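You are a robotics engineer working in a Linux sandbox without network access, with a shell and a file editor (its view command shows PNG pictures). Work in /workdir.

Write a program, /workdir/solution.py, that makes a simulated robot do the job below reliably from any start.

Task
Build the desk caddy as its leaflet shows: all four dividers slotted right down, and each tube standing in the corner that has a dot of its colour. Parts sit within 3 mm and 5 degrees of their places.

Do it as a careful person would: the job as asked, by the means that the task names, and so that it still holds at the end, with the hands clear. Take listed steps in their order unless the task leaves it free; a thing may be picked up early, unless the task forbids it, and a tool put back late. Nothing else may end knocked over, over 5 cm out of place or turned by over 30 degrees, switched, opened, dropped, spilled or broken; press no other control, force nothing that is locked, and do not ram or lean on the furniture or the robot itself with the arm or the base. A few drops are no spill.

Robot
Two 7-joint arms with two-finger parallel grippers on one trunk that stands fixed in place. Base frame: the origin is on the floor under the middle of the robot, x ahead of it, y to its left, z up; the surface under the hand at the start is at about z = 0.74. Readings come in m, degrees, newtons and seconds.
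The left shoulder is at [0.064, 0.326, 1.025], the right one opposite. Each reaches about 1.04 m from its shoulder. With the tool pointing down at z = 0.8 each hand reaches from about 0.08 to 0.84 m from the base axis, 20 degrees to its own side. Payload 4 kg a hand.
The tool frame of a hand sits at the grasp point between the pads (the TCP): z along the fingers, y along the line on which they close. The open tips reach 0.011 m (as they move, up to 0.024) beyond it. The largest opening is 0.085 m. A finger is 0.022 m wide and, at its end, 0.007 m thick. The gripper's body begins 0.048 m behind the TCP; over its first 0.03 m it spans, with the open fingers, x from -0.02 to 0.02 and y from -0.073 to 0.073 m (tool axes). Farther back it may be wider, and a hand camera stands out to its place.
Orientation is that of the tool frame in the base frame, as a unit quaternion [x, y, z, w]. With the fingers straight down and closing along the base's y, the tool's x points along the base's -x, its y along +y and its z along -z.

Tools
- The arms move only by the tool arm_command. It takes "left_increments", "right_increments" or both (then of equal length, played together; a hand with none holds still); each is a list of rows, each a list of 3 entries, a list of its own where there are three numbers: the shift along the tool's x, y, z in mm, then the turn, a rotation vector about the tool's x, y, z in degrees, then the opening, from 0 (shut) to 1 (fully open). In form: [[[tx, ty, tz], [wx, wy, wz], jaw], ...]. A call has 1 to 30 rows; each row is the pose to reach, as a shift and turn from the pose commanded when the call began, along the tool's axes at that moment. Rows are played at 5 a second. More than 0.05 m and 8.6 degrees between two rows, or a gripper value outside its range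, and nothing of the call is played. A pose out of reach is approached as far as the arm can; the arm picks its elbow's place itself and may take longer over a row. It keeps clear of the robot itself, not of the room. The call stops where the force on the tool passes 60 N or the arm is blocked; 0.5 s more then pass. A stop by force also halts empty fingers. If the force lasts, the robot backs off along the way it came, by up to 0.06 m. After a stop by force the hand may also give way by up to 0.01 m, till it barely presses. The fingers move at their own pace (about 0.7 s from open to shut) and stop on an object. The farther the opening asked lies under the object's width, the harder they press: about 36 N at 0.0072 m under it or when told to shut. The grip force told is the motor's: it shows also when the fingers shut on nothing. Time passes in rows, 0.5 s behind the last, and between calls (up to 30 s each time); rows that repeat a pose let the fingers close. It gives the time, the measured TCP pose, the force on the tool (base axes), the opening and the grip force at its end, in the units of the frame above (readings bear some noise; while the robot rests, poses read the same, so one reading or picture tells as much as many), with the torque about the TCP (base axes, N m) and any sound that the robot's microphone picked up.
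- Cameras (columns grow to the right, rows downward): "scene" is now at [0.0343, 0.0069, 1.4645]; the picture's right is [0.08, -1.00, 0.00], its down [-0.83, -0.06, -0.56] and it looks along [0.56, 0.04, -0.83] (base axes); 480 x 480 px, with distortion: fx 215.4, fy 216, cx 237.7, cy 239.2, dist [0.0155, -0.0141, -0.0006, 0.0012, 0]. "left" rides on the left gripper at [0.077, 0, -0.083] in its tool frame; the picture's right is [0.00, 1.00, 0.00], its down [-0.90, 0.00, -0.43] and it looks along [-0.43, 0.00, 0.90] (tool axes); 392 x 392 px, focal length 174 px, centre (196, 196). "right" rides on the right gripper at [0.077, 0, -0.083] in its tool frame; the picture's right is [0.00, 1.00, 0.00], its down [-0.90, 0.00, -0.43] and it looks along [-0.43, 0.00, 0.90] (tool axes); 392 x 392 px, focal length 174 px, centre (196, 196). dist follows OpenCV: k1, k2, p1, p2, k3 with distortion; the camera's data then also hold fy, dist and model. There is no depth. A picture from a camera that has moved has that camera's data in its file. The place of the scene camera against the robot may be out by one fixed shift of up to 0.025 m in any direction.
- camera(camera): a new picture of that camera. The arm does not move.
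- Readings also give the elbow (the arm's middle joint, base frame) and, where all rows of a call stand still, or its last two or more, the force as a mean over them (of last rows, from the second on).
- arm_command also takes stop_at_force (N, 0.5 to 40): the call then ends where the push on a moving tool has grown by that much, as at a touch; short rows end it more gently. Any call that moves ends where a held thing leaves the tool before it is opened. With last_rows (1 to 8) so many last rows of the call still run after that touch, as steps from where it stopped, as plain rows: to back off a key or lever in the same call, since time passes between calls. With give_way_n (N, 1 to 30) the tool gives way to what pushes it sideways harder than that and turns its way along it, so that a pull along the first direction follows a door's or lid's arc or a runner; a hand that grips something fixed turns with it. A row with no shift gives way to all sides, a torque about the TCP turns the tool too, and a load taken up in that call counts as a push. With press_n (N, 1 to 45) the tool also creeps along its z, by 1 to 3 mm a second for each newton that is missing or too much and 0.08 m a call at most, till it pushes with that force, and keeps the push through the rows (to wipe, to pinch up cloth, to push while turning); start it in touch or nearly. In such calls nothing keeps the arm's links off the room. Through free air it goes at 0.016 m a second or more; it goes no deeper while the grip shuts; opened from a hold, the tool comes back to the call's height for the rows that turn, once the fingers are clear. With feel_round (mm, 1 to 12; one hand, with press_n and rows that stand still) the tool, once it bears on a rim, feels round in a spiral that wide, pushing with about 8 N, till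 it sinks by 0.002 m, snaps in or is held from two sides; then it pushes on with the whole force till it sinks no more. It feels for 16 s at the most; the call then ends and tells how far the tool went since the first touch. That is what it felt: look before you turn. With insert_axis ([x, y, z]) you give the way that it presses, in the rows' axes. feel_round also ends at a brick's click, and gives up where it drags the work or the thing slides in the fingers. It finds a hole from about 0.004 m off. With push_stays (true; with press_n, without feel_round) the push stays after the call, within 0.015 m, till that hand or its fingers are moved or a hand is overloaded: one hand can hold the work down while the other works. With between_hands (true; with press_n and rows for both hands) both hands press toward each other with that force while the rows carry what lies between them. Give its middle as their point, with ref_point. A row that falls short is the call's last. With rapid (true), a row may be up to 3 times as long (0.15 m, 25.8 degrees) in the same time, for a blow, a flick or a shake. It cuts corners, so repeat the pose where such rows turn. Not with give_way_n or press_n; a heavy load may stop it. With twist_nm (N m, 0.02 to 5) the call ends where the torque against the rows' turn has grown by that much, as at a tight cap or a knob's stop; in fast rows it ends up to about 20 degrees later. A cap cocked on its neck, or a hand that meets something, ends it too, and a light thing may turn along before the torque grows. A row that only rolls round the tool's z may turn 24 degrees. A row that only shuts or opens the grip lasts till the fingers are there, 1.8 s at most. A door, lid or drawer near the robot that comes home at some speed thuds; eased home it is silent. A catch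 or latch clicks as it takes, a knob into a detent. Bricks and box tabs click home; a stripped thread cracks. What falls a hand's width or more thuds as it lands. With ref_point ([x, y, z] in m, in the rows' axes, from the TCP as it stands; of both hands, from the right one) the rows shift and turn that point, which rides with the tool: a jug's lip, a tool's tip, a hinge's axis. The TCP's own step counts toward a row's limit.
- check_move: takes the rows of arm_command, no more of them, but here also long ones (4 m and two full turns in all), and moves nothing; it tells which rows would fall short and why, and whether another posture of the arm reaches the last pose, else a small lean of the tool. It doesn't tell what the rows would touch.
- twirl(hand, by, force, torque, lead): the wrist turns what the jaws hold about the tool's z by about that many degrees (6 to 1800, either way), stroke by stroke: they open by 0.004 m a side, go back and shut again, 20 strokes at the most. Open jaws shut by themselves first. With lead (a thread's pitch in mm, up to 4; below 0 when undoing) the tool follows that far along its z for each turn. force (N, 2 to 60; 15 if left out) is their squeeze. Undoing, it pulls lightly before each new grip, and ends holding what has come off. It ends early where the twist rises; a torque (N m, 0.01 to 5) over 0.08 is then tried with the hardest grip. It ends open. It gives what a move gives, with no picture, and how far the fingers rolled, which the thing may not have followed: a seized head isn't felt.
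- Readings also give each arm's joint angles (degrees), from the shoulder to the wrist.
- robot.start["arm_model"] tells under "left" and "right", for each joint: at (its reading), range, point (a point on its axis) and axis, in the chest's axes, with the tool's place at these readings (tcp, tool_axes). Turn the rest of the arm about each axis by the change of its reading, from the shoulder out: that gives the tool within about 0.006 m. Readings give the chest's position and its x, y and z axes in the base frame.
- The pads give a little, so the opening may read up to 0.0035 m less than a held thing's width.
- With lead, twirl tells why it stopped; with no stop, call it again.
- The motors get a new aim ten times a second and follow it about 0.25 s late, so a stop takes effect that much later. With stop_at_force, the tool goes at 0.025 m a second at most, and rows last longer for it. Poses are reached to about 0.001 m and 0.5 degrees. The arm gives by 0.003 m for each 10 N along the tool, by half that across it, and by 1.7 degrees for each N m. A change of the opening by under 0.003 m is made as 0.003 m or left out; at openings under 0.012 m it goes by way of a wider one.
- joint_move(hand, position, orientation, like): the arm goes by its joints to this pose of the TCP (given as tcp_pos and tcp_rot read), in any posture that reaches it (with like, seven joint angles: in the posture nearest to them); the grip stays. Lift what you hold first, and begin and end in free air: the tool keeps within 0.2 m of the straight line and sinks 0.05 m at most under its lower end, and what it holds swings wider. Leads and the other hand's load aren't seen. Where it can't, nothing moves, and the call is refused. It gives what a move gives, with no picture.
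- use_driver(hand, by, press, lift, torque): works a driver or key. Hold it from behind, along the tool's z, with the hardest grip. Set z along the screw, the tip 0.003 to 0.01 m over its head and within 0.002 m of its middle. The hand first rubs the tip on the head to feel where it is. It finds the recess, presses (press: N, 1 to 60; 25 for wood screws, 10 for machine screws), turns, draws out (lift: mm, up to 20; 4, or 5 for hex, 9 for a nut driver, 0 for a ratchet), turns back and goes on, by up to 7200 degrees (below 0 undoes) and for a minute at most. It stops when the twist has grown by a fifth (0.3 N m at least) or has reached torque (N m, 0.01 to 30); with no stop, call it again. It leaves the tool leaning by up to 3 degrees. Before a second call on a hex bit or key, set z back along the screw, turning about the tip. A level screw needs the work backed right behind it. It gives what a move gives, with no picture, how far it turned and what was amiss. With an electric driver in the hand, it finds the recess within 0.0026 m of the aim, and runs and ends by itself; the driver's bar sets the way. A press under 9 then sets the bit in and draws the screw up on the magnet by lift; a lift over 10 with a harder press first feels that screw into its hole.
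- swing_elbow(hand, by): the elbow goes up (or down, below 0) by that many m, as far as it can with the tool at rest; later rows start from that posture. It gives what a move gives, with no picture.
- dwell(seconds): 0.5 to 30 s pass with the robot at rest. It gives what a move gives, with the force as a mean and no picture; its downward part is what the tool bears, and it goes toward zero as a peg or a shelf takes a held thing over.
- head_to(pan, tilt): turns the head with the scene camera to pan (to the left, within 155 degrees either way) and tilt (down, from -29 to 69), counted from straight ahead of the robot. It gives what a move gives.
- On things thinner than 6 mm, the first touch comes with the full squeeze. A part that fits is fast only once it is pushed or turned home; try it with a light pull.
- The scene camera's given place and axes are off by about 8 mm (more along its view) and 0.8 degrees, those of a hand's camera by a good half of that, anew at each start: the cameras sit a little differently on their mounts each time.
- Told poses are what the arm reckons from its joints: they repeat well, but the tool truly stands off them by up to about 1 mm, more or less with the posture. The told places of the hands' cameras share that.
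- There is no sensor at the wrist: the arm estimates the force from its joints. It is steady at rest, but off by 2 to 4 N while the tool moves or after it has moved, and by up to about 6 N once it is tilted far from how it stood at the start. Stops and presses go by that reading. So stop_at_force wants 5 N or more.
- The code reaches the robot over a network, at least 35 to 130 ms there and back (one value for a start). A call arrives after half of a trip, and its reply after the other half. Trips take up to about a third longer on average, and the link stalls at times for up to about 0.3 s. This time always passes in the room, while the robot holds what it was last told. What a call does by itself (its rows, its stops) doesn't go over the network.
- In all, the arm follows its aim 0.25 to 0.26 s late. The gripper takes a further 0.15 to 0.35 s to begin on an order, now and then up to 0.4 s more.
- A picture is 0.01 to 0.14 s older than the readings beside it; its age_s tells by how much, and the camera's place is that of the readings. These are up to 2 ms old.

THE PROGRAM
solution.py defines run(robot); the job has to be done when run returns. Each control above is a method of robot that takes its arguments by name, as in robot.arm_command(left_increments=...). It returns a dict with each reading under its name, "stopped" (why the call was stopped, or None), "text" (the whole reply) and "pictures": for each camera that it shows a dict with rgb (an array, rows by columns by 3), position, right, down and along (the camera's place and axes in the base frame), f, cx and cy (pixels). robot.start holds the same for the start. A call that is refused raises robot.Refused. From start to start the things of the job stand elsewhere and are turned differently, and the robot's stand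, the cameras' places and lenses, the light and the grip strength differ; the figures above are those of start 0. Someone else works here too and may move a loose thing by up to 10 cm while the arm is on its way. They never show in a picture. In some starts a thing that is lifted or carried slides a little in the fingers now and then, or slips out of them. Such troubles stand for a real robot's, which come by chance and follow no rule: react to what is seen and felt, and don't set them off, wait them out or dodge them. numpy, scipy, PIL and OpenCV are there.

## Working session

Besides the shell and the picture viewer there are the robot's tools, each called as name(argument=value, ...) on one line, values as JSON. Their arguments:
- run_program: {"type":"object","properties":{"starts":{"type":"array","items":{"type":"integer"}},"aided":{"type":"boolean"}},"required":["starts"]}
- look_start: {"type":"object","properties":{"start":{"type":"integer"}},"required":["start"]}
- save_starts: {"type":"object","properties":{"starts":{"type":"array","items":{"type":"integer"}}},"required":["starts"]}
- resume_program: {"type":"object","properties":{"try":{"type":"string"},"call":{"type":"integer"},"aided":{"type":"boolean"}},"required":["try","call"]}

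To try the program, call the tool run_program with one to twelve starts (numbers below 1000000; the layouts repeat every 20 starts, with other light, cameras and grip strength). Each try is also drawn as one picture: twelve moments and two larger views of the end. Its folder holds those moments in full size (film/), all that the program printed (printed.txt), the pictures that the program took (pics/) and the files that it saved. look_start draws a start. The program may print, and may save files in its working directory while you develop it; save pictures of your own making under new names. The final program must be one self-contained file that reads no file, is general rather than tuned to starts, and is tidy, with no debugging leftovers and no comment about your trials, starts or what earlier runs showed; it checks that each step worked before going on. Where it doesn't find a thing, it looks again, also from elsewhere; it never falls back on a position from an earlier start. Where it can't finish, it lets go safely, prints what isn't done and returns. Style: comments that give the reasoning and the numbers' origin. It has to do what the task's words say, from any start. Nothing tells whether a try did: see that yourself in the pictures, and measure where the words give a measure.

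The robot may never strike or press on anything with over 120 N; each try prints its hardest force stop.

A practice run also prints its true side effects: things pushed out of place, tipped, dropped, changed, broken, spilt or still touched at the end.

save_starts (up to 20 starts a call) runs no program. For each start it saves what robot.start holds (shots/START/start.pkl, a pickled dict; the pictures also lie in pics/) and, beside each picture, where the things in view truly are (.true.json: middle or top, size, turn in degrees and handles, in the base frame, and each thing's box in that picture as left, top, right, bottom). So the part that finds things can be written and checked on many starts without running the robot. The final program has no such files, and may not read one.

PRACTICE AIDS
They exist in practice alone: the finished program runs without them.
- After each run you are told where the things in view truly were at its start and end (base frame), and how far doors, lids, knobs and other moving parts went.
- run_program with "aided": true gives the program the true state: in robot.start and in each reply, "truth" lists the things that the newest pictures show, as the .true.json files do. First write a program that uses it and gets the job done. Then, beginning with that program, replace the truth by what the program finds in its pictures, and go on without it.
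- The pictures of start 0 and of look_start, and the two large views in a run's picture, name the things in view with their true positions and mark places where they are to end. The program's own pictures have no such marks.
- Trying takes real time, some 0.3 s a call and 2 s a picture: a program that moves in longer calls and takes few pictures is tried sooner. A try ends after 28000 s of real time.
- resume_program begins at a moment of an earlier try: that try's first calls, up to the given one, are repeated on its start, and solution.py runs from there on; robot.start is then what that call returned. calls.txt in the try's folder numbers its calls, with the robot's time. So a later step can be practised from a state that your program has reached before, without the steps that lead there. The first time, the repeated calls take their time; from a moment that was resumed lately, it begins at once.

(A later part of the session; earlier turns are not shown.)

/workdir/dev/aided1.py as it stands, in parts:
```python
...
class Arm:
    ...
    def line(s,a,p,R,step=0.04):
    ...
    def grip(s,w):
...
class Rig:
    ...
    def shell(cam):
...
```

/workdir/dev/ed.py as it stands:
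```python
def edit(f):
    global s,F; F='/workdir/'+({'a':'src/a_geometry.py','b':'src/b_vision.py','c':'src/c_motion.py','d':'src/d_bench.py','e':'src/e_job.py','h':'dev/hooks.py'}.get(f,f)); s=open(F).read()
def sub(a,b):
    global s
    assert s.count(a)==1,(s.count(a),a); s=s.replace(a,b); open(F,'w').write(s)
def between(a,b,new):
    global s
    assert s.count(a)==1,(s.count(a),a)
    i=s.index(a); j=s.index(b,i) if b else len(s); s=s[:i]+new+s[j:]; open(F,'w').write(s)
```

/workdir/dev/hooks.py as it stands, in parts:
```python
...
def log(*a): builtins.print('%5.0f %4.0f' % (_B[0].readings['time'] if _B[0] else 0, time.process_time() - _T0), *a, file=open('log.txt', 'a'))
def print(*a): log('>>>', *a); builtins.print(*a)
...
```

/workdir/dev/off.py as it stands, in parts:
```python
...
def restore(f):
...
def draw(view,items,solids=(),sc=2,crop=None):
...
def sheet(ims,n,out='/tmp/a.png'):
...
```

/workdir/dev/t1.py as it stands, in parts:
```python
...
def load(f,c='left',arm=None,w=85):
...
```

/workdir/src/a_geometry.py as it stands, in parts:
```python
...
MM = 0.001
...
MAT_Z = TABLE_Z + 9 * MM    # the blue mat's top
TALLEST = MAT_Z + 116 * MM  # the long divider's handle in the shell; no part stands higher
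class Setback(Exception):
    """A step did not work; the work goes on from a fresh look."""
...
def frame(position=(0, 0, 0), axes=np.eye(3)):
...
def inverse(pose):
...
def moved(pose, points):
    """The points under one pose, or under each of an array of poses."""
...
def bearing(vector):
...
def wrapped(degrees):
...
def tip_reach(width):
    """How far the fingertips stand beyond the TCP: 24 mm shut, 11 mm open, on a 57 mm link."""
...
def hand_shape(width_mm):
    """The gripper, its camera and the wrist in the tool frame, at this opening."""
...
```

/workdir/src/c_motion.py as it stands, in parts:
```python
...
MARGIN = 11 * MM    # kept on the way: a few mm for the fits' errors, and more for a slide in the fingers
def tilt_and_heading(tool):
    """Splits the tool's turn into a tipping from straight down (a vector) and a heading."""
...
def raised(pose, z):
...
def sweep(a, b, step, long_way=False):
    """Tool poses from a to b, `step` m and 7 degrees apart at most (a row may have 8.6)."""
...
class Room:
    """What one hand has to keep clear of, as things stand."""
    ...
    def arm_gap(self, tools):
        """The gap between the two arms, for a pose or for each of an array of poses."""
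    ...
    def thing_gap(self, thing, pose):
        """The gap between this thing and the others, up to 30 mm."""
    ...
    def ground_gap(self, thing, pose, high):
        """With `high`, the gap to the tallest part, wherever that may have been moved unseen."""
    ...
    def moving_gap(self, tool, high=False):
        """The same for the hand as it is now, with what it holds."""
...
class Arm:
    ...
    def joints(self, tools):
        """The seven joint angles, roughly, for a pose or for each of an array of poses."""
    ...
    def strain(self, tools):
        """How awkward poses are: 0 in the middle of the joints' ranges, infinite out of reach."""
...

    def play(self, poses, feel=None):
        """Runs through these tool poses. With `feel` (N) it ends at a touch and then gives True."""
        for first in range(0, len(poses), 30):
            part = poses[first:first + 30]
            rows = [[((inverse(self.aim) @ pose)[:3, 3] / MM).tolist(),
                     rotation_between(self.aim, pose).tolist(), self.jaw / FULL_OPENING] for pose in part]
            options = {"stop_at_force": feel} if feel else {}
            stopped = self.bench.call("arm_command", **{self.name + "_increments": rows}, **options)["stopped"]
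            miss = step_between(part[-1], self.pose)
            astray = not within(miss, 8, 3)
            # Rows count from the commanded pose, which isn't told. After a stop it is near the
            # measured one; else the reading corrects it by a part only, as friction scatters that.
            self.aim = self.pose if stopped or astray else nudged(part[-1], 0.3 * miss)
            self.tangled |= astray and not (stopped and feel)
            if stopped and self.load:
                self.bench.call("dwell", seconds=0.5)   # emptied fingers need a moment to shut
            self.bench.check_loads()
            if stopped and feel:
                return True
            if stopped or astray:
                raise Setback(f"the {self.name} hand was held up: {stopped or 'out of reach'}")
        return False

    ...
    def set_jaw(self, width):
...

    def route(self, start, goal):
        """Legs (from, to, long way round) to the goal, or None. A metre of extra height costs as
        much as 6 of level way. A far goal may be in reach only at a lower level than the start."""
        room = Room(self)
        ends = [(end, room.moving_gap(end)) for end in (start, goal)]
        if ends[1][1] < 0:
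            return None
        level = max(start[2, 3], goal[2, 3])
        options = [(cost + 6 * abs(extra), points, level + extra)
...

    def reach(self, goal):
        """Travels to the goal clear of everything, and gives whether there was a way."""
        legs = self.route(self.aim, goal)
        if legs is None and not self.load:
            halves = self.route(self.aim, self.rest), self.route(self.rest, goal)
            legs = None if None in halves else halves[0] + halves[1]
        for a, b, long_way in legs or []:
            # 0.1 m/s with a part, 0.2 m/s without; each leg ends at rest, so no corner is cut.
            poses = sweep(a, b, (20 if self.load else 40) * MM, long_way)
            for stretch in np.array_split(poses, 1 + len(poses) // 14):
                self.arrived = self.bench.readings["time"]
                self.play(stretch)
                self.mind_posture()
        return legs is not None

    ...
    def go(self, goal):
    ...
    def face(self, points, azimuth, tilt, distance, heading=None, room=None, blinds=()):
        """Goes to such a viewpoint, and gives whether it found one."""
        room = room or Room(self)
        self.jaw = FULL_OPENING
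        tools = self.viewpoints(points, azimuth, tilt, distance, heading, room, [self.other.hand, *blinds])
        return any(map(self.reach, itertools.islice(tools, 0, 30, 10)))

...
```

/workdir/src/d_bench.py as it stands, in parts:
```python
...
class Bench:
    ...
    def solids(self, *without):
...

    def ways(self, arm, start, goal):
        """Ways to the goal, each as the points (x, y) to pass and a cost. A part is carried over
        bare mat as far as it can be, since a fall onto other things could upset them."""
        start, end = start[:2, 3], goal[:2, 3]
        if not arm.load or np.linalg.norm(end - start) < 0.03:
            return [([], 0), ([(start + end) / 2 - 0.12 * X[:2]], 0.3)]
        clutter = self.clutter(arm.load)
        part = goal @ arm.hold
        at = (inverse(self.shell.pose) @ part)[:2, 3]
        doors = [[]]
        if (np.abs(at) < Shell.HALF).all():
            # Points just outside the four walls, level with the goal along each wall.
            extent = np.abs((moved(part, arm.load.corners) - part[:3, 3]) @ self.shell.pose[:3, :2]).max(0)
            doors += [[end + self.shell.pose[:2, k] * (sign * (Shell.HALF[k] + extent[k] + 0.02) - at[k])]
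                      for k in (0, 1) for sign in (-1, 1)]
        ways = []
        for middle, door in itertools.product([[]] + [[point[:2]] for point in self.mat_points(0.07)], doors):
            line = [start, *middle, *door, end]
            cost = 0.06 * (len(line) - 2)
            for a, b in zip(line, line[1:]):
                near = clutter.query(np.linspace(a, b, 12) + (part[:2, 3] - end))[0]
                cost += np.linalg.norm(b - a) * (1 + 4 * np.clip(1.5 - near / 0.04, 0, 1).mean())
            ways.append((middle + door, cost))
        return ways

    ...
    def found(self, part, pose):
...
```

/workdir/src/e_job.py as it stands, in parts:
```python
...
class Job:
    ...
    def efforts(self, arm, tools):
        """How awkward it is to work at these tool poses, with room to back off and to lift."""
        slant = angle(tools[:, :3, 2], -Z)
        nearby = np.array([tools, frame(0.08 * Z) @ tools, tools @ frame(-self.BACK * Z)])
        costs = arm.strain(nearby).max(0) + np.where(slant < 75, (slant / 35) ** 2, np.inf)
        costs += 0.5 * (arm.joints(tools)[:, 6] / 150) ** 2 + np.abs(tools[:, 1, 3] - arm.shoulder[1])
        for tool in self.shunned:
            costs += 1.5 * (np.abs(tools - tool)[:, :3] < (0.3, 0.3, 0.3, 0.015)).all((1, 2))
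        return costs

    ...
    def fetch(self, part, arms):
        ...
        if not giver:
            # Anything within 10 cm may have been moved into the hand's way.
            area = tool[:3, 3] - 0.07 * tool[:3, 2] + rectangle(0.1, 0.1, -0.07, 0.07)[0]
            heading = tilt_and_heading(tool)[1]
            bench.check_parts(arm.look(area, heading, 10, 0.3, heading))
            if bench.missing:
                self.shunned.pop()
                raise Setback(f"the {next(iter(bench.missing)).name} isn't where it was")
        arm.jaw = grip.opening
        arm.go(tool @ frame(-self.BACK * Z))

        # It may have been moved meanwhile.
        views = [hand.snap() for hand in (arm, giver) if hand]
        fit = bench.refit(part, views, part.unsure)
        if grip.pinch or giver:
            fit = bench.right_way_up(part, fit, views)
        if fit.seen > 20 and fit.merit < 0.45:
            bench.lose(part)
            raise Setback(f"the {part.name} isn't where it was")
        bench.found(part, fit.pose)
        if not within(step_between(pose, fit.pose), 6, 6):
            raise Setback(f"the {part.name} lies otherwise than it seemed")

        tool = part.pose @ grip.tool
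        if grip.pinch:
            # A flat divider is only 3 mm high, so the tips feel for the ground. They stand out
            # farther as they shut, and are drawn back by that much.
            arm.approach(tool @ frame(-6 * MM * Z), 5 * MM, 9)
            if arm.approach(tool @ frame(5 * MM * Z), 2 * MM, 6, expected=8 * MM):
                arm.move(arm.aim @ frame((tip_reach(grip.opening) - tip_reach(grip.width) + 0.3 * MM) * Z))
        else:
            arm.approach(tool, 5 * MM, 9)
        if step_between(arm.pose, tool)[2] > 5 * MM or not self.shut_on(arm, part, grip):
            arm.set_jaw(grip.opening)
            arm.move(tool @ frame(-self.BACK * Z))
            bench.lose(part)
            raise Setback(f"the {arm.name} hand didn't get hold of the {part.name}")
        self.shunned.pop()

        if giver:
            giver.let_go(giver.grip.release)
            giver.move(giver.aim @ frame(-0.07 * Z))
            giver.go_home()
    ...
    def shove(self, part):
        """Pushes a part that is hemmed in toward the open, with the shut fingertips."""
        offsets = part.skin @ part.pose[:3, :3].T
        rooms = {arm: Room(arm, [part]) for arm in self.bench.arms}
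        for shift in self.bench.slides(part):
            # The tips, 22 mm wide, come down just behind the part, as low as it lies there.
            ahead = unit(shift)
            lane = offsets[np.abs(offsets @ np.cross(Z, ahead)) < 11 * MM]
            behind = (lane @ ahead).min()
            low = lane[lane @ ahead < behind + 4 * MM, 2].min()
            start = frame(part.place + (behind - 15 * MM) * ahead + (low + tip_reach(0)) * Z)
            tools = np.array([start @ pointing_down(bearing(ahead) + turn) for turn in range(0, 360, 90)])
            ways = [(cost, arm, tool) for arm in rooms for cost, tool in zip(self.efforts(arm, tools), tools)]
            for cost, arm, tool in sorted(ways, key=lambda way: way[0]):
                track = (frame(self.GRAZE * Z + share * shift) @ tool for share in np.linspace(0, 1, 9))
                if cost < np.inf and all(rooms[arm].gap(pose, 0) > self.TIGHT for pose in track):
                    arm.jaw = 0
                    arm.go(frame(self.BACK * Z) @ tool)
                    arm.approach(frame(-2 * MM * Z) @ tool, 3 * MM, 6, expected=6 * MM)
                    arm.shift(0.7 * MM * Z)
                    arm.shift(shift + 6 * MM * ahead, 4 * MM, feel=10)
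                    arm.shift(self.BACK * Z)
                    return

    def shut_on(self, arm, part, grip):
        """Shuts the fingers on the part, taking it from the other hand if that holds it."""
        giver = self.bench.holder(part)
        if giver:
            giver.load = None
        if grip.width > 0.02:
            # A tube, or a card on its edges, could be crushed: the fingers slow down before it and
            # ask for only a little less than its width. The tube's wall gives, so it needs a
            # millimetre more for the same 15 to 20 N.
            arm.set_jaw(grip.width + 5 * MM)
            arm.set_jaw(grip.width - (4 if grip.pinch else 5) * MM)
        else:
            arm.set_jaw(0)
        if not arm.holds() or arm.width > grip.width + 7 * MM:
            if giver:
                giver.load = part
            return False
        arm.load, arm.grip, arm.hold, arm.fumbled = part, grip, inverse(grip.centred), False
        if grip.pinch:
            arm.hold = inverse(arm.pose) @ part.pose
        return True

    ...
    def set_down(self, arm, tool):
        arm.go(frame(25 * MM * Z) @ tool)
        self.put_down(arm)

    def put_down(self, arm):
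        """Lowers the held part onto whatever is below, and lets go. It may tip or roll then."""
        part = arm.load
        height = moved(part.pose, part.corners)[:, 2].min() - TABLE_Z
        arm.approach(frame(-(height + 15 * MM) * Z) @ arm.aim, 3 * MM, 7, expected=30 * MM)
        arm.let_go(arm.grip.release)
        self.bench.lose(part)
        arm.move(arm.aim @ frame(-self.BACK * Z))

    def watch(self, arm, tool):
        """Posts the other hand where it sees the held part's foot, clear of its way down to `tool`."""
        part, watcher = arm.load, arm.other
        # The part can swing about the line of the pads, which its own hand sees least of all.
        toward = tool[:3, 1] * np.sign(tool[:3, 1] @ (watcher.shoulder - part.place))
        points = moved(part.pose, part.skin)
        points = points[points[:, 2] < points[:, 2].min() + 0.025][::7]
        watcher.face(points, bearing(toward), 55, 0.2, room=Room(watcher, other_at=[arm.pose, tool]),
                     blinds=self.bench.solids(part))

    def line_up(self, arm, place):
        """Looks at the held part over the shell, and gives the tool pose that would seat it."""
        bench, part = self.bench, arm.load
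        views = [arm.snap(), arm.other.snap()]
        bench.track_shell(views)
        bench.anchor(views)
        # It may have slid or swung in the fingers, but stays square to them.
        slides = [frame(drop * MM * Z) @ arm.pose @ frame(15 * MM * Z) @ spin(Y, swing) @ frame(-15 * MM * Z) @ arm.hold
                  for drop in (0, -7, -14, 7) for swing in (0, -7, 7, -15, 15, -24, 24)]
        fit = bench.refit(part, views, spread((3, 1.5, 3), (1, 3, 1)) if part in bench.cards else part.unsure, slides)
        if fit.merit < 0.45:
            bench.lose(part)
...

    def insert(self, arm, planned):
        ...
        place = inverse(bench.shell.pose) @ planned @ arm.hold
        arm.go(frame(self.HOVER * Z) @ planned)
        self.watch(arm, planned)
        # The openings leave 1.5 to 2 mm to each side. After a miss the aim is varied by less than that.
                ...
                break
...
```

```bash
cd /workdir; awk '/PLAN long/{f=1} f' runs/025_start47/log.txt | cut -c1-200 | head -42; cat > /tmp/v.py <<'E'
exec(open('/workdir/dev/off.py').read())
ims=[]
for f in ['d61','d66','d72']:
    b,V,d=restore(glob.glob('runs/025_start47/'+f+'*')[0]); p=b.named[d['part']]
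    for v in V: ims.append(draw(v,[(p,p.pose)],b.solids(p),sc=1))
sheet([ims[i] for i in (0,2,4,1,3,5)],3)
E
python /tmp/v.py
```

```text
  884   72 PLAN long divider left  cost 0.0 [583.7 204.  845.1] h-90 tilt(0,-2)
  892   72     refit fetch d55 long divider m 0.89 n 197 [-0.   0.2  0.  -0.7  0.2 -1.1] err [-1.7  0.1  0.2] rel [-1.2  0.4  0.2] yaw -90.0 tilt 0 (fit -91.1 1.4)
  896   72     shut True 0.0036 33.2 [0.9, -0.8, 0.5]
  898   72   TO insert [505.5 -61.4 848.5] h-89 tilt(0,0)
  904   73    no route right [ 470.1 -516.1 1020.2] h0 tilt(0,0) [357.5 -64.6 894.5] h-30 tilt(-15,-26) d56
  904   73    no route right [ 470.1 -516.1 1020.2] h0 tilt(0,0) [408.9  20.6 895. ] h-0 tilt(-0,-40) d57
  904   74    no route right [ 470.1 -516.1 1020.2] h0 tilt(0,0) [383.2  30.  896.7] h-0 tilt(-0,-50) d58
  904   74    no view right [ 0.51 -0.06  0.82] [-179.35   55.      0.2 ] d59
  908   74     refit line_up d60 long divider m 0.83 n 166 [ 1.1 -0.6 -0.9  0.8  0.5 -0.1] err [-0.1 -1.6  6.3] rel [ 0.4 -1.2  6.3] yaw -89.0 tilt 0 (fit -89.3 0.8)
  916   74     touch left [-0.   0.4 12.7] (7,) {} [-0.1, -0.1, -0.6]
  918   74     touch left [ 0.5  0.3 13. ] (7,) {} [0.5, -2.0, -1.6]
  918   74     lower False from [0.1 0.1] to [0.5 0.6 7. ] [0.5, -2.0, -1.6] [0.18, 0.24, -0.07] q [43. 48.  4. 68. -4. 64. 52.]
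  923   74     refit line_up d61 long divider m 0.86 n 167 [ 0.8  0.1 -0.6 -0.   0.4  0. ] err [-0.6 -2.4  4.9] rel [-0.1 -0.1  4.9] yaw -89.0 tilt 1 (fit -89.4 0.4)
  934   74     touch left [-0.5 -0.1 12.6] (7,) {} [0.3, -1.5, 0.0]
  937   74     touch left [-0.3 -0.2 12.4] (7,) {} [1.6, -2.4, 0.7]
  937   74     lower False from [-0.2  0.8] to [-0.1  0.2  6.4] [1.6, -2.4, 0.7] [0.5, 0.3, -0.02] q [42. 48.  3. 69. -4. 64. 51.]
  941   74    shell moved d62 [505.5 -61.4 749.    0.    0.    0.6] [504.9 -58.3 749.    0.    0.    0.5] err [-0.1 -0.3  0. ] rel [0. 0. 0.] yaw -89.0 tilt 0 (fit 0.5 0.0)
  941   74     refit line_up d63 long divider m 0.84 n 210 [ 0.7  0.5 -1.5 -0.1  0.1  0. ] err [ 0.6 -3.1  3.3] rel [ 0.7 -2.8  3.3] yaw -89.0 tilt 1 (fit -89.5 0.4)
  945   75     refit line_up d64 long divider m 0.80 n 207 [-0.3 -0.2 -0.7 -0.3 -0.6  0. ] err [ 0.3 -3.3  2.6] rel [ 0.5 -3.   2.6] yaw -89.0 tilt 2 (fit -89.0 1.0)
  955   75     touch left [ 0.3 -0.8  9.8] (7,) {} [0.6, -1.2, -2.2]
  957   75     touch left [ 0.6 -0.4 10.1] (7,) {} [0.5, -0.5, -0.4]
  957   75     lower False from [ 0.1 -0. ] to [-0.3  0.5  4.1] [0.5, -0.5, -0.4] [0.29, 0.04, -0.09] q [42. 48.  2. 70. -3. 63. 51.]
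  962   75     refit line_up d65 long divider m 0.80 n 183 [ 0.9  1.3 -0.9  0.1  0.6  0.3] err [ 1.4 -4.3  2.1] rel [ 0.6 -3.   2.1] yaw -90.0 tilt 1 (fit -89.6 0.4)
  969   75     touch left [-1.  -0.2 50.8] (7,) {} [1.0, -0.2, 0.9]
  972   75     touch left [-0.6 -0.7 48.8] (7,) {} [-0.3, -2.9, -1.2]
  972   75     lower False from [-0.8 -0.2] to [-1.  -0.2 42.8] [-0.3, -2.9, -1.2] [0.41, -0.02, -0.2] q [41. 44.  2. 68. -2. 67. 50.]
  975   75     refit line_up d66 long divider m 0.79 n 186 [-0.5 -0.2 -0.5 -0.4 -0.3  0.3] err [ 1.6 -4.5  1.3] rel [ 0.8 -2.2  1.3] yaw -90.0 tilt 1 (fit -89.1 0.4)
  980   75     touch left [-0.3  0.1 47.7] (7,) {} [-0.1, -1.6, 1.3]
  983   75     touch left [-0.1 -0.2 45.7] (7,) {} [0.5, -0.9, 1.0]
  983   75     lower False from [ 0.2 -0.1] to [-0.1 -0.3 39.7] [0.5, -0.9, 1.0] [0.33, 0.13, -0.17] q [42. 45.  2. 67. -1. 68. 50.]
  986   76     refit line_up d67 long divider m 0.83 n 197 [  7.1  -0.  -12.3  -0.2 -14.4   0.1] err [  0.6 -13.1 -10.4] rel [ -0.3 -10.8 -10.4] yaw -90.0 tilt 2 (fit -89.5 14.5)
  986   76 >>> Setback: the long divider or the shell has shifted, so the way is planned anew
  986   76        [505. -55. 909.] F[ 0. -1. -4.] q[41. 44.  1. 67. -2. 69. 51.] [ 470. -516. 1020.] F[-2. -1. -1.] q[-21.  21.   5.  86.  -2.  74.  26.]
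  986   76   TO insert [503.9 -62.5 866.6] h-90 tilt(14,0)
  989   76    no route right [ 470.1 -516.1 1020.2] h0 tilt(0,0) [377.6 -24.  910.5] h-15 tilt(-13,-48) d68
  989   76    no route right [ 470.1 -516.1 1020.2] h0 tilt(0,0) [376.1 -89.1 927.1] h150 tilt(-25,-43) d69
  989   77    no route right [ 470.1 -516.1 1020.2] h0 tilt(0,0) [349.7 -11.2 915.7] h15 tilt(8,-29) d70
  989   77    no view right [ 0.51 -0.06  0.82] [-179.4   55.     0.2] d71
  993   77     refit line_up d72 long divider m 0.86 n 190 [ 0.3 -0.2 -0.4  0.1  0.7 -0. ] err [  0.8  -9.9 -13.6] rel [ -0.1  -7.6 -13.6] yaw -90.0 tilt 16 (fit -89.5 0.4)
  999   77     touch left [ 6.1  0.4 29.9] (7,) {} [0.6, -0.5, -0.2]
 1001   77     touch left [ 6.2 -0.  29.4] (7,) {} [0.8, -0.4, 1.6]
 1001   77     lower False from [0.2 0.1] to [ 0.2 -0.2 24.1] [0.8, -0.4, 1.6] [0.14, 0.07, -0.17] q [47. 53.  5. 53.  5. 83. 45.]
```

View /tmp/a.png

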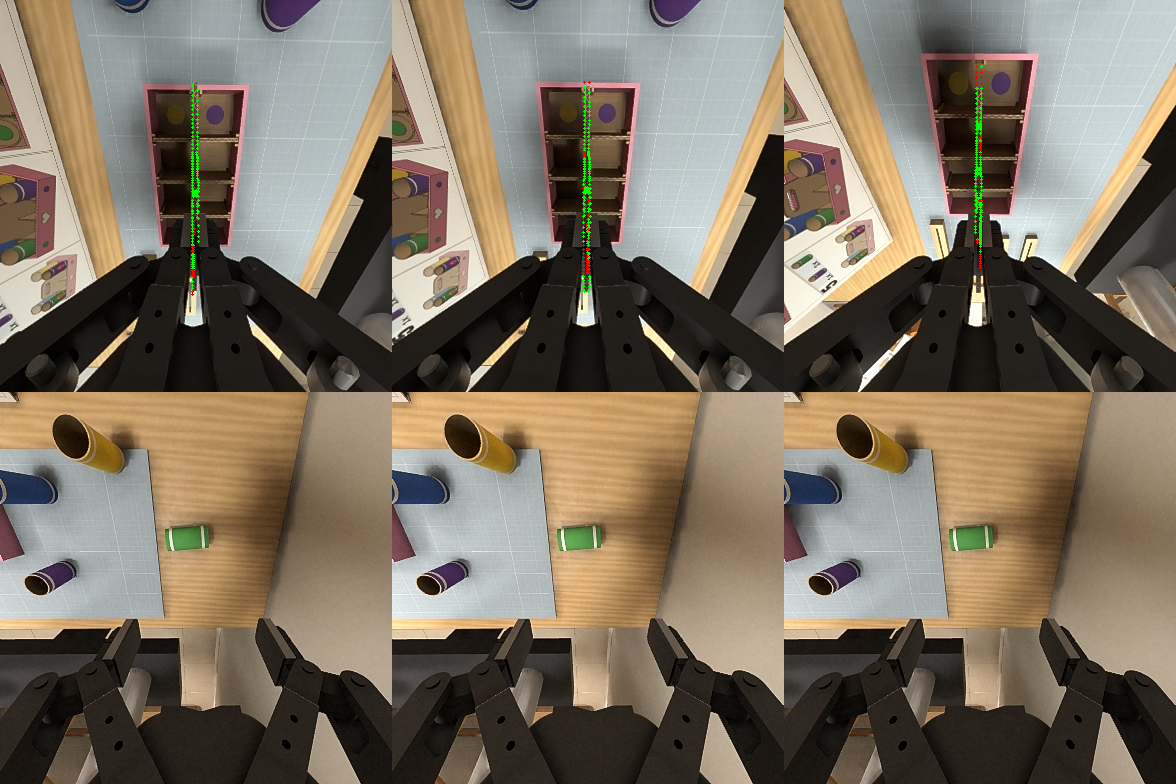

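```bash
cd /workdir; cat > dev/why.py <<'E'
exec(open('/workdir/dev/off.py').read())
import collections
def tshow(p):
    t, h = tilt_and_heading(p); return '%s h%.0f tilt(%.0f,%.0f)' % ((p[:3, 3] * 1000).round(), h, t[0], t[1])
def why(arm,poses,room,ends):
    poses=np.array(poses); st=arm.strain(poses[2:])
    if np.isinf(st).any(): k=2+np.argmax(np.isinf(st)); return 'strain %s q%s'%(tshow(poses[k]),arm.joints(poses[k]).round())
    dq=np.abs(np.diff(arm.joints(poses),axis=0))
    if dq.max()>45: k=dq.max(1).argmax(); return 'jump %s %s'%(arm.joints(poses[k]).round(),arm.joints(poses[k+1]).round())
    margins = MARGIN
    for end, gap in ends: margins = np.minimum(margins, gap - MM + 0.1 * np.linalg.norm((poses - end)[:, :2, 3], axis=1))
    high = not arm.load and not np.allclose(poses[0, :2], poses[-1, :2])
    for p,m in zip(poses[:0:-1],margins[:0:-1]):
        if room.moving_gap(p,high)<=m:
            h=hand_shape(round(max(arm.width,arm.jaw)/MM))
            return 'gap %s m%.1f thing %.1f ground %.1f arm %.1f'%(tshow(p),m*1e3,room.thing_gap(h,p)*1e3,room.ground_gap(h,p,high)*1e3,room.arm_gap(p)*1e3)
old=Arm.passes
for f in sys.argv[1:]:
    b,V,d=restore(f); arm={a.name:a for a in b.arms}[d['arm']]; L=[]
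    def passes(a,poses,room,ends):
        r=old(a,poses,room,ends)
        if not r: L.append(why(a,poses,room,ends))
        return r
    Arm.passes=passes
    r=arm.route(arm.aim,d['goal'])
    print(f,tshow(arm.aim),'->',tshow(d['goal']),arm.joints(d['goal']).round(),'gap %.1f'%(Room(arm).moving_gap(d['goal'])*1e3),r and [tshow(l[1]) for l in r])
    if not r:
        for l in L[:int(__import__('os').environ.get('N',6))]: print('   ',l)
E
python dev/why.py runs/025_start47/d5[678]_route.pkl runs/025_start20/d19_route.pkl
```

```text
runs/025_start47/d56_route.pkl [ 470. -516. 1020.] h0 tilt(0,0) -> [358. -65. 894.] h-30 tilt(-15,-26) [  65.   26.    0.  114.   24.   50. -108.] gap 30.0 None
    gap [ 371. -119.  910.] h-26 tilt(-13,-23) m11.0 thing 30.0 ground 29.2 arm 9.2
    strain [ 424. -333. 1020.] h-12 tilt(-6,-11) q[  6.   3.   0. 110.   5.  58. -19.]
    strain [ 428. -347. 1035.] h-11 tilt(-6,-10) q[  3.   3.   0. 107.   4.  61. -15.]
    strain [ 428. -347. 1050.] h-11 tilt(-6,-10) q[  3.   2.   0. 105.   4.  64. -15.]
    gap [358. -65. 980.] h-30 tilt(-15,-26) m11.0 thing 30.0 ground 101.0 arm 2.8
    strain [ 409. -437. 1020.] h-11 tilt(-5,-9) q[-14.   3.   0. 110.   2.  57.   3.]
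runs/025_start47/d57_route.pkl [ 470. -516. 1020.] h0 tilt(0,0) -> [409.  21. 895.] h-0 tilt(-0,-40) [ 67.  30.   0. 116.  37.  39. -93.] gap 30.0 None
    gap [414. -23. 905.] h-0 tilt(-0,-37) m11.0 thing 13.7 ground 25.3 arm 2.2
    strain [ 447. -313. 1020.] h-0 tilt(-0,-15) q[  4.   3.   0. 111.   1.  51.  -4.]
    strain [ 449. -327. 1035.] h-0 tilt(-0,-14) q[  1.   3.   0. 108.   0.  56.  -1.]
    strain [ 450. -342. 1050.] h-0 tilt(-0,-13) q[ -1.   3.   0. 104.  -0.  60.   1.]
    gap [409.  21. 980.] h-0 tilt(-0,-40) m11.0 thing 23.2 ground 100.5 arm 9.2
    strain [ 420. -427. 1020.] h-0 tilt(-0,-13) q[-18.   2.   0. 111.  -3.  54.  18.]
runs/025_start47/d58_route.pkl [ 470. -516. 1020.] h0 tilt(0,0) -> [383.  30. 897.] h-0 tilt(-0,-50) [  77.   34.    0.  119.   48.   49. -113.] gap 30.0 None
    strain [ 438. -315.  975.] h-0 tilt(-0,-18) q[  4.   3.   0. 121.   1.  37.  -5.]
    strain [ 444. -354. 1020.] h-0 tilt(-0,-15) q[ -4.   2.   0. 111.  -1.  52.   4.]
    strain [ 447. -368. 1035.] h-0 tilt(-0,-14) q[ -6.   3.   0. 107.  -1.  56.   6.]
    strain [ 447. -368. 1050.] h-0 tilt(-0,-14) q[ -6.   2.   0. 105.  -1.  59.   6.]
    strain [ 440. -324.  980.] h-0 tilt(-0,-18) q[  2.   3.   0. 120.   1.  40.  -2.]
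    strain [ 418. -429. 1020.] h-0 tilt(-0,-16) q[-19.   0.   0. 114.  -4.  51.  20.]
runs/025_start20/d19_route.pkl [ 674. -285.  952.] h90 tilt(-0,0) -> [ 673. -292.  805.] h87 tilt(-45,2) [23. 71.  0. 46. 29. 88. 65.] gap -1.8 None
```

```bash
cd /workdir; cat > /tmp/e.py <<'E'
exec(open('/workdir/dev/ed.py').read())
edit('c')
between("    def route(self, start, goal):","    def reach(self, goal):",'''    def ways(self, start, goal):
        """Ways to the goal, each as the poses to pass, the best first."""
        if not self.load:
            yield [start, goal]
        # Up, along and down, with the whole turn on the first level leg. A metre of extra height
        # costs as much as 6 of level way. A far goal may be in reach only below the start's level.
        level = max(start[2, 3], goal[2, 3])
        options = [(cost + 6 * abs(extra), points, level + extra)
                   for points, cost in self.bench.tracks(self, start, goal)
                   for extra in (0, 0.015, 0.03, 0.05, 0.08, 0.12, 0.17, 0.23, -0.04, -0.08, -0.12)]
        for _, points, z in sorted(options, key=lambda option: option[0])[:600]:
            yield [start, raised(start, z), *(frame((*point, z), goal[:3, :3]) for point in points),
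                   raised(goal, z), goal]
        # Between the shoulder and the other arm there may be only a crooked way: that is found
        # by trying poses at random round the straight one.
        random, straight = np.random.default_rng(0), sweep(start, goal, 20 * MM)
        for _ in range(300):
            a, b = random.choice(straight, 2)
            between = frame(a[:3, 3] + random.normal(size=3) * 0.08, b[:3, :3])
            first, last = (raised(end, max(end[2, 3], TALLEST + random.choice((0.04, 0.12)))) for end in (start, goal))
            yield [start, first, between, random.choice([last, goal]), goal]

    def route(self, start, goal):
        """The legs of the best clear way to the goal, each as (from, to, long way round), or None."""
        room, tried = Room(self), {}
        ends = [(end, room.moving_gap(end)) for end in (start, goal)]
        for way in self.ways(start, goal) if ends[1][1] > 0 else []:
            legs = []
            for a, b in zip(way, way[1:]):
                if np.abs(a - b).max() < 0.5 * MM:
                    continue
                # The last joint has stops, so the hand may have to turn the long way round.
                turn = wrapped(tilt_and_heading(b)[1] - tilt_and_heading(a)[1])
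                winding = -self.side * (self.joints(b) - self.joints(a))[[0, 6]].sum()
                long_way = abs(turn) > 20 and abs(turn - winding) > 180
                key = a.tobytes(), b.tobytes()
                if key not in tried:
                    tried[key] = self.passes([a] + sweep(a, b, 15 * MM, long_way), room, ends)
                if not tried[key]:
                    break
                legs.append((a, b, long_way))
            else:
                return legs
        return None

''')
sub("itertools.islice(tools, 0, 30, 10)","itertools.islice(tools, 0, 50, 10)")
edit('d')
sub('''    def ways(self, arm, start, goal):
        """Ways to the goal, each as the points (x, y) to pass and a cost.''','''    def tracks(self, arm, start, goal):
        """Level ways to the goal, each as the points (x, y) to pass and a cost.''')
edit('e')
sub("""        arm.jaw = grip.opening
""","""        arm.set_jaw(grip.opening)
""")
sub("arm.jaw = 0\n","arm.set_jaw(0)\n")
sub("""        bench.found(part, fit.pose)
        return bench.shell.pose @ place @ inverse(arm.hold)
""","""        # A degree moves the foot by a millimetre. Where the hands can't stand better, touch has to do.
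        if fit.doubt[3:].max() > 1 and len(self.shunned) < 4:
            raise Setback(f"the {part.name} can't be seen well enough like this")
        bench.found(part, fit.pose)
        return bench.shell.pose @ place @ inverse(arm.hold)
""")
E
python /tmp/e.py; time N=0 python dev/why.py runs/025_start*/d*_route.pkl
```

```text
runs/025_start20/d19_route.pkl [ 674. -285.  952.] h90 tilt(-0,0) -> [ 673. -292.  805.] h87 tilt(-45,2) [23. 71.  0. 46. 29. 88. 65.] gap -1.8 None
runs/025_start20/d21_route.pkl [ 673. -277.  953.] h-90 tilt(-0,0) -> [ 673. -292.  805.] h-93 tilt(-45,2) [  23.   71.    0.   46.   29.   88. -115.] gap -1.8 None
runs/025_start20/d23_route.pkl [ 673. -285.  953.] h90 tilt(0,0) -> [ 673. -292.  805.] h87 tilt(-45,2) [23. 71.  0. 46. 29. 88. 65.] gap -1.8 None
runs/025_start26/d17_route.pkl [ 471. -416. 1020.] h0 tilt(-0,0) -> [354.  41. 895.] h-30 tilt(-15,-26) [  71.   35.    0.   95.   22.   60. -108.] gap 30.0 ['[ 458. -457.  989.] h-18 tilt(-9,-16)', '[354.  41. 905.] h-30 tilt(-15,-26)', '[354.  41. 895.] h-30 tilt(-15,-26)']
runs/025_start34/d16_route.pkl [ 470. -417. 1020.] h0 tilt(-0,-0) -> [354.  39. 895.] h-30 tilt(-15,-26) [  70.   35.    0.   96.   22.   60. -108.] gap 30.0 ['[ 458. -458.  989.] h-18 tilt(-9,-16)', '[354.  39. 905.] h-30 tilt(-15,-26)', '[354.  39. 895.] h-30 tilt(-15,-26)']
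runs/025_start34/d35_route.pkl [ 470.  503. 1021.] h-0 tilt(0,-0) -> [331. 118. 894.] h30 tilt(15,-26) [  65.   20.    0.  125.   25.   47. -110.] gap 30.0 ['[403. 392. 937.] h15 tilt(8,-13)', '[331. 118. 894.] h30 tilt(15,-26)']
runs/025_start34/d36_route.pkl [ 470.  503. 1021.] h-0 tilt(0,-0) -> [328.  93. 896.] h45 tilt(35,-35) [  76.   37.    0.  111.   30.   71. -137.] gap 30.0 ['[336. 198. 921.] h29 tilt(23,-23)', '[328.  93. 896.] h45 tilt(35,-35)']
runs/025_start35/d20_route.pkl [ 470. -366. 1020.] h0 tilt(0,-0) -> [382.  52. 914.] h180 tilt(0,-50) [ 78.  33.   0. 115.  45.  51.  72.] gap 29.5 ['[200.  23. 940.] h30 tilt(0,-9)', '[382.  52. 914.] h180 tilt(0,-50)']
runs/025_start35/d21_route.pkl [ 470. -366. 1020.] h0 tilt(0,-0) -> [307.  93. 896.] h15 tilt(8,-29) [ 76.  27.   0. 111.  24.  36. -76.] gap 30.0 ['[ 314. -290.  898.] h1 tilt(1,-2)', '[307.  93. 896.] h15 tilt(8,-29)']
runs/025_start35/d55_route.pkl [ 470.  554. 1020.] h0 tilt(0,0) -> [308.  58. 911.] h30 tilt(25,-43) [  84.   33.    0.  115.   33.   68. -132.] gap 30.0 None
runs/025_start36/d16_route.pkl [ 470. -415. 1020.] h-0 tilt(-0,-0) -> [354.  41. 895.] h-30 tilt(-15,-26) [  71.   35.    0.   95.   22.   60. -108.] gap 30.0 ['[ 337. -351.  901.] h-3 tilt(-1,-2)', '[354.  41. 895.] h-30 tilt(-15,-26)']
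runs/025_start36/d40_route.pkl [ 470.  504. 1020.] h0 tilt(-0,0) -> [362.  51. 911.] h30 tilt(25,-43) [  76.   35.    0.  112.   36.   66. -126.] gap 30.0 None
runs/025_start47/d56_route.pkl [ 470. -516. 1020.] h0 tilt(0,0) -> [358. -65. 894.] h-30 tilt(-15,-26) [  65.   26.    0.  114.   24.   50. -108.] gap 30.0 ['[ 338. -454.  901.] h-2 tilt(-1,-2)', '[358. -65. 894.] h-30 tilt(-15,-26)']
runs/025_start47/d57_route.pkl [ 470. -516. 1020.] h0 tilt(0,0) -> [409.  21. 895.] h-0 tilt(-0,-40) [ 67.  30.   0. 116.  37.  39. -93.] gap 30.0 None
runs/025_start47/d58_route.pkl [ 470. -516. 1020.] h0 tilt(0,0) -> [383.  30. 897.] h-0 tilt(-0,-50) [  77.   34.    0.  119.   48.   49. -113.] gap 30.0 ['[279. -23. 922.] h-0 tilt(-0,-9)', '[383.  30. 985.] h-0 tilt(-0,-50)', '[383.  30. 897.] h-0 tilt(-0,-50)']
runs/025_start47/d68_route.pkl [ 470. -516. 1020.] h0 tilt(0,0) -> [378. -24. 911.] h-15 tilt(-13,-48) [  77.   32.    0.  118.   42.   57. -119.] gap 30.0 None
runs/025_start47/d69_route.pkl [ 470. -516. 1020.] h0 tilt(0,0) -> [376. -89. 927.] h150 tilt(-25,-43) [ 73.  30.   0. 117.  37.  64.  56.] gap 30.0 ['[ 375. -308.  915.] h40 tilt(-7,-12)', '[376. -89. 927.] h150 tilt(-25,-43)']
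runs/025_start47/d70_route.pkl [ 470. -516. 1020.] h0 tilt(0,0) -> [350. -11. 916.] h15 tilt(8,-29) [ 64.  16.   0. 125.  23.  28. -64.] gap 30.0 None
real	0m48.551s
user	0m47.973s
sys	0m0.759s
```

```bash
cd /workdir; awk '/PLAN long/{f=1} f' runs/025_start35/log.txt | cut -c1-190 | head -24; grep -h "isn't where\|check lost" runs/025_start3[25]/log.txt | cut -c1-170
```

```text
  289   16 PLAN long divider left  cost 0.0 [635.1 354.  844.3] h90 tilt(-0,-0)
  297   16     refit fetch d15 long divider m 0.83 n 224 [-0.1  0.4  0.1 -0.9  0.2 -0.4] err [-0.3 -0.1 -0.6] rel [ 1.2 -0.1 -0.6] yaw -90.0 tilt 2 (fit 89.3 1.1)
  301   16     shut True 0.0036 22.3 [0.2, -1.3, 0.9]
  303   16   TO insert [551.5  94.  848.5] h90 tilt(0,0)
  314   17     swing right [  94.   36.   31.  105.   37.   33. -100.] [  88.   35.   22.  105.   46.   37. -107.] 1.2 s None
  314   17     watch right [389.   94.3 903. ] h-0 tilt(-0,-40) eye [-157.   -0.  195.]
  316   17    shell moved d16 [551.5  94.  749.    0.    0.   -0.1] [498.8  71.  749.    0.    0.   -0.3] err [-0.2  0.   0. ] rel [0. 0. 0.] yaw -90.0 tilt 0 (fit -0.3 0.0)
  316   18     refit line_up d17 long divider m 0.60 n 421 [  1.    0.  -13.5  -0.1   0.5  -0.4] err [-0.1  1.6 14.8] rel [ 0.1  1.5 14.8] yaw -90.0 tilt 1 (fit 89.3 0.7)
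  316   18 >>> Setback: the long divider or the shell has shifted, so the way is planned anew
  316   18        [550.  95. 905.] F[-1. -2.  1.] q[  23.   39.   -5.   78.    3.   64. -118.] [389.  94. 903.] F[ 1. -0. -2.] q[  88.   35.   22.  105.   46.   37. -107.]
  322   18   TO insert [499.   69.5 862. ] h90 tilt(1,0)
  328   18     watch right [336.9  71.3 902.2] h0 tilt(-0,-40) eye [-156.    0.  195.]
  331   18    shell moved d18 [498.8  71.  749.    0.    0.   -0.3] [447.4  51.4 749.    0.    0.    0.1] err [-0.6 -0.6  0. ] rel [0. 0. 0.] yaw -90.0 tilt 0 (fit 0.1 0.0)
  331   18     refit line_up d19 long divider m 0.87 n 455 [ -0.8  -0.4 -15.1  -0.1  -1.    0.2] err [-0.5 -0.2 -0.3] rel [ 0.1  0.4 -0.3] yaw -90.0 tilt 1 (fit 89.9 0.9)
  331   18 >>> Setback: the long divider or the shell has shifted, so the way is planned anew
  331   18        [499.  70. 918.] F[-0. -0.  1.] q[  27.   34.   -6.   84.    5.   62. -125.] [337.  71. 902.] F[-0. -2. -3.] q[  98.   32.   27.  112.   44.   36. -111.]
  335   18   TO insert [447.3  51.8 877.1] h90 tilt(-0,0)
  337   19    no route right [ 469.8 -365.9 1019.9] h0 tilt(0,-0) [381.6  51.6 914.1] h180 tilt(0,-50) d20
  337   19    no route right [ 469.8 -365.9 1019.9] h0 tilt(0,-0) [306.7  93.1 895.6] h15 tilt(8,-29) d21
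  345   20     watch right [303.4  51.6 930.1] h-0 tilt(-0,-30) eye [-120.    0.  219.]
  348   20     refit line_up d22 long divider m 0.90 n 427 [-0.3 -0.4 -0.9  0.7  0.1  0.1] err [ 0.8 -0.8 -1. ] rel [ 0.3 -0.2 -1. ] yaw -90.0 tilt 0 (fit 90.2 0.6)
  358   20     touch left [-0.   0.1  5.7] (7,) {} [0.9, -0.6, 0.7]
  358   20     lower True from [-0.  -0.1] to [-0.1  0.2 -0.3] [0.9, -0.6, 0.7] [0.0, 0.09, 0.1] q [  32.   32.   -6.   96.    4.   51. -129.]
  364   20     refit inspect d23 long divider m 0.92 n 392 [ 0.2 -1.3 -0.8  0.2 -0.8 -0. ] err [ 1.5  0.6 -1.6] rel [ 1.1  1.2 -1.6] yaw -90.0 tilt 0 (fit 90.1 0.7)
  487   24 >>> Setback: the green tube isn't where it was
  393   22 >>> Setback: the yellow tube isn't where it was
```

```bash
cd /workdir; cat > /tmp/s.py <<'E'
import re,glob,numpy as np
out=[]
for f in sorted(glob.glob('runs/0[12][0-9]*/log.txt')):
    first=False
    for l in open(f):
        if 'TO insert' in l: first=True
        m=re.search(r'refit line_up d\d+ (.*?) m ([\d.]+) n \d+ \[(.*?)\] err \[(.*?)\]',l)
        if m:
            st=np.array(m[3].split(),float); e=np.array(m[4].split(),float)
            if np.abs(st[:3]).max()>5 or abs(e[2])>4: out.append((f[5:16],m[1][:6],first,m[2],st[[0,2,4]].tolist(),e[2].item()))
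            first=False
for o in out: print(*o)
E
python /tmp/s.py | tail -45
```

```text
012_start0/ short  False 0.65 [0.6, 1.2, -0.5] -33.7
012_start0/ short  False 0.68 [0.3, 1.2, -0.3] -32.3
012_start0/ short  False 0.70 [0.4, 0.8, -0.2] -32.1
012_start0/ short  False 0.69 [0.1, 0.6, -0.3] -30.5
012_start0/ short  False 0.72 [0.4, 0.7, -0.0] -30.3
012_start0/ short  False 0.71 [0.0, 1.2, -0.5] -28.4
012_start0/ short  False 0.66 [0.2, 1.8, -0.2] -26.5
012_start0/ short  False 0.68 [0.0, 0.4, -0.2] -26.5
012_start0/ long d False 0.84 [6.2, -0.5, 0.7] 0.0
012_start0/ long d False 0.70 [-1.3, -5.6, -0.3] -6.9
012_start0/ long d False 0.71 [-0.3, 1.6, 0.1] -4.9
012_start0/ long d False 0.59 [-0.6, -9.9, 0.1] -11.8
012_start0/ long d False 0.60 [1.1, -4.2, -1.1] -15.3
012_start0/ long d False 0.66 [-0.3, 0.4, 0.5] -15.2
012_start0/ long d False 0.31 [-6.2, 6.7, 7.1] -8.7
012_start5/ short  False 0.80 [0.3, -12.7, -7.0] -15.0
012_start5/ short  False 0.79 [-0.0, 0.6, -0.4] -13.5
012_start5/ short  False 0.77 [-2.6, -10.4, 6.9] -24.1
012_start5/ short  False 0.80 [-0.1, -11.1, -0.2] -36.2
012_start5/ short  False 0.76 [-0.1, 0.4, -0.3] -35.8
012_start5/ short  False 0.80 [0.2, -11.7, -0.1] -47.1
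012_start5/ short  False 0.76 [0.4, 0.7, 0.1] -46.0
012_start5/ short  False 0.82 [0.4, 0.8, 0.1] -45.9
012_start5/ short  False 0.54 [9.7, -16.7, -2.8] -62.6
012_start5/ short  False 0.45 [4.0, 4.4, -1.3] -58.1
013_start0/ short  False 0.80 [-0.3, 6.5, 0.2] -1.3
016_start11 green  False 0.66 [-3.3, 1.7, 6.1] 4.1
016_start11 green  False 0.34 [2.5, 7.0, -6.3] -9.4
020_start1/ yellow True 0.33 [-2.6, -15.5, 1.9] 25.8
022_start13 long d True 0.45 [-1.3, -14.1, 1.2] 22.7
025_start26 green  False 0.73 [-5.3, 0.0, 9.0] -1.3
025_start34 long d True 0.85 [-0.5, -7.0, -0.5] -1.0
025_start35 long d True 0.60 [1.0, -13.5, 0.5] 14.8
025_start35 long d True 0.87 [-0.8, -15.1, -1.0] -0.3
025_start36 long d True 0.84 [0.0, -11.6, -0.3] -1.2
025_start47 long d True 0.83 [1.1, -0.9, 0.5] 6.3
025_start47 long d False 0.86 [0.8, -0.6, 0.4] 4.9
025_start47 long d False 0.83 [7.1, -12.3, -14.4] -10.4
025_start47 long d True 0.86 [0.3, -0.4, 0.7] -13.6
025_start47 long d False 0.84 [-0.2, -0.2, 0.1] -13.8
025_start47 long d False 0.78 [-0.3, 0.4, -0.2] -13.1
025_start47 long d False 0.81 [-0.2, 0.4, 0.0] -12.9
025_start47 long d False 0.81 [-0.0, 0.2, -0.1] -12.9
025_start47 long d False 0.81 [0.5, 0.1, 0.6] -12.2
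025_start47 long d True 0.92 [-12.3, 13.2, 14.8] 0.2
```

```bash
cd /workdir; grep -n "^def moved" -A6 src/a_geometry.py; cat > /tmp/e.py <<'E'
exec(open('/workdir/dev/ed.py').read())
edit('c')
sub("""        level = max(start[2, 3], goal[2, 3])
        options""","""        level = goal[2, 3]
        if self.load:
            # Low, to keep a fall short, but with room to slide; only the last leg may be higher.
            level += MAT_Z + 0.06 - moved(goal @ self.hold, self.load.corners)[:, 2].min()
        level = max(level, start[2, 3])
        options""")
sub("""            yield [start, raised(start, z), *(frame((*point, z), goal[:3, :3]) for point in points),
                   raised(goal, z), goal]
""","""            way = [start, raised(start, z), *(frame((*point, z), goal[:3, :3]) for point in points)]
            z = max(z, goal[2, 3]) if self.load else z
            yield [*way, raised(way[-1], z), raised(goal, z), goal]
""")
sub('''    def play(self, poses, feel=None):''','''    def slack(self, tool):
        """How far the held part could hang lower at this pose, having slid to the very fingertips."""
        top = moved(tool @ self.hold, self.load.corners)[:, 2].max()
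        return top - (tool @ frame(tip_reach(self.width) * Z))[2, 3]

    def play(self, poses, feel=None):''')
edit('d')
sub("""            cost = 0.06 * (len(line) - 2)
""","""            cost = 0.06 * (len(line) - 2) + np.linalg.norm(end - line[-2])  # the last leg is the highest
""")
edit('e')
sub("frame(0.08 * Z) @ tools","frame(0.1 * Z) @ tools")
sub("""        arm.go(frame(25 * MM * Z) @ tool)
""","""        arm.go(frame(max(arm.slack(tool), 25 * MM) * Z) @ tool)
""")
sub("""3 * MM, 7, expected=30 * MM)""","""3 * MM, 7, expected=30 * MM)""")
sub("""        points = moved(part.pose, part.skin)
        points = points[points[:, 2] < points[:, 2].min() + 0.025][::7]
        watcher.face(points, bearing(toward), 55, 0.2, room=Room(watcher, other_at=[arm.pose, tool]),
""","""        above = frame(self.HOVER * Z) @ tool
        points = moved(above @ arm.hold, part.skin)
        points = points[points[:, 2] < points[:, 2].min() + 0.025][::7]
        watcher.face(points, bearing(toward), 55, 0.2, room=Room(watcher, other_at=[arm.pose, above, tool]),
""")
sub("""for drop in (0, -7, -14, 7) for swing""","""for drop in np.arange(7, -arm.slack(arm.pose) / MM, -7) for swing""")
sub("""        arm.go(frame(self.HOVER * Z) @ planned)
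""","""        # Until it has been looked at, the part stays high enough to clear the rim even if it has slid.
        arm.go(frame(max(self.DEPTH + arm.slack(planned), self.HOVER) * Z) @ planned)
""")
E
python /tmp/e.py; sed -n '/def line_up/,/def lower/p' src/e_job.py
```

```text
48:def moved(pose, points):
49-    """The points under one pose, or under each of an array of poses."""
50-    return points @ np.swapaxes(pose[..., :3, :3], -1, -2) + pose[..., None, :3, 3]
51-
52-
53-def nudged(pose, step):
54-    """The pose shifted by step[:3] and turned by step[3:], both in its own axes."""
    def line_up(self, arm, place):
        """Looks at the held part over the shell, and gives the tool pose that would seat it."""
        bench, part = self.bench, arm.load
        views = [arm.snap(), arm.other.snap()]
        bench.track_shell(views)
        bench.anchor(views)
        # It may have slid or swung in the fingers, but stays square to them.
        slides = [frame(drop * MM * Z) @ arm.pose @ frame(15 * MM * Z) @ spin(Y, swing) @ frame(-15 * MM * Z) @ arm.hold
                  for drop in np.arange(7, -arm.slack(arm.pose) / MM, -7) for swing in (0, -7, 7, -15, 15, -24, 24)]
        fit = bench.refit(part, views, spread((3, 1.5, 3), (1, 3, 1)) if part in bench.cards else part.unsure, slides)
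        if fit.merit < 0.45:
            bench.lose(part)
            raise Setback(f"the {part.name} has shifted in the {arm.name} hand")
        # A degree moves the foot by a millimetre. Where the hands can't stand better, touch has to do.
        if fit.doubt[3:].max() > 1 and len(self.shunned) < 4:
            raise Setback(f"the {part.name} can't be seen well enough like this")
        bench.found(part, fit.pose)
        return bench.shell.pose @ place @ inverse(arm.hold)

    def insert(self, arm, planned):
        bench, part = self.bench, arm.load
        place = inverse(bench.shell.pose) @ planned @ arm.hold
        # Until it has been looked at, the part stays high enough to clear the rim even if it has slid.
        arm.go(frame(max(self.DEPTH + arm.slack(planned), self.HOVER) * Z) @ planned)
        self.watch(arm, planned)
        # The openings leave 1.5 to 2 mm to each side. After a miss the aim is varied by less than that.
        for aside in ((0, 0), (0, 0), (1.2, 0), (-1.2, 0), (0, 1.2), (0, -1.2)):
            for _ in range(4):
                tool = self.line_up(arm, place)
                cramped = self.clearance(Room(arm, other_at=[]), tool, arm.grip, False) < 0
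                if cramped or not within(step_between(planned, tool), 15, 6):
                    raise Setback(f"the {part.name} or the shell has shifted, so the way is planned anew")
                if within(step_between(arm.pose, frame(self.HOVER * Z) @ tool), 3, 1.2):
                    break
                arm.move(frame(self.HOVER * Z) @ tool, 5 * MM)
            tool = frame((bench.shell.pose @ place)[:3, :2] @ aside * MM) @ tool
            arm.settle(frame((self.DEPTH + 4 * MM) * Z) @ tool)
            if self.lower(arm, tool):
                break
            arm.shift((tool[2, 3] + self.HOVER - arm.aim[2, 3]) * Z, 5 * MM)
        else:
            raise Setback(f"the {part.name} doesn't go into its place")

        arm.let_go(arm.grip.release)
        arm.shift(self.HOVER * Z, 8 * MM)
        self.inspect([part], [arm.snap(), arm.other.snap()])
        if part not in bench.seated:
            raise Setback(f"the {part.name} isn't right in its place")

    def lower(self, arm, tool):
```

```bash
cd /workdir; grep -h "refit fetch" runs/02[0-9]*/log.txt | awk '{for(i=1;i<=NF;i++) if($i=="m") m=$(i+1); if (m<0.6) print}' | cut -c14-175 | sed 's/refit fetch//; s/rel \[[^]]*\]//' | head -30
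```

```text
   d29 blue tube m 0.53 n 24 [-0.6 -0.1  1.3  0.4  0.4  0. ] err [-0.3 -0.3  1.1]  yaw 70.0 tilt 0 (fit 20.3 0.6)
   d19 short divider 2 m 0.11 n 102 [ 0.9 -0.5  1.   0.  -0.3  0.1] err [-22.9 -55.3  -6. ]  yaw -90.0 tilt 0 (fit 109.1 82.1)
   d25 yellow tube m 0.44 n 52 [-0.9  1.4  3.6 -0.4 -0.5  0. ] err [-0.4  4.   0.4]  yaw -3.0 tilt 90 (fit 87.3 89.8)
   d30 yellow tube m 0.56 n 60 [ 1.9 -0.2 -2.8  0.5 -0.7  0. ] err [-0.  -1.2  1.2]  yaw 90.0 tilt 90 (fit 179.7 88.5)
   d32 green tube m 0.01 n 66 [-0.4  0.1  0.2 -0.1 -0.2 -0. ] err [-37.  -40.7  -0.1]  yaw 76.0 tilt 0 (fit -2.1 0.1)
   d25 yellow tube m 0.02 n 76 [ 0.1 -0.2 -0.1 -0.3 -0.  -0. ] err [-53.8  29.7   1. ]  yaw -116.0 tilt 90 (fit -2.6 89.3)
   d46 purple tube m 0.57 n 49 [ 0.1 -0.4  1.3 -0.1  0.5  0. ] err [-0.4  0.2  1.7]  yaw 16.0 tilt 0 (fit 77.0 0.3)
```

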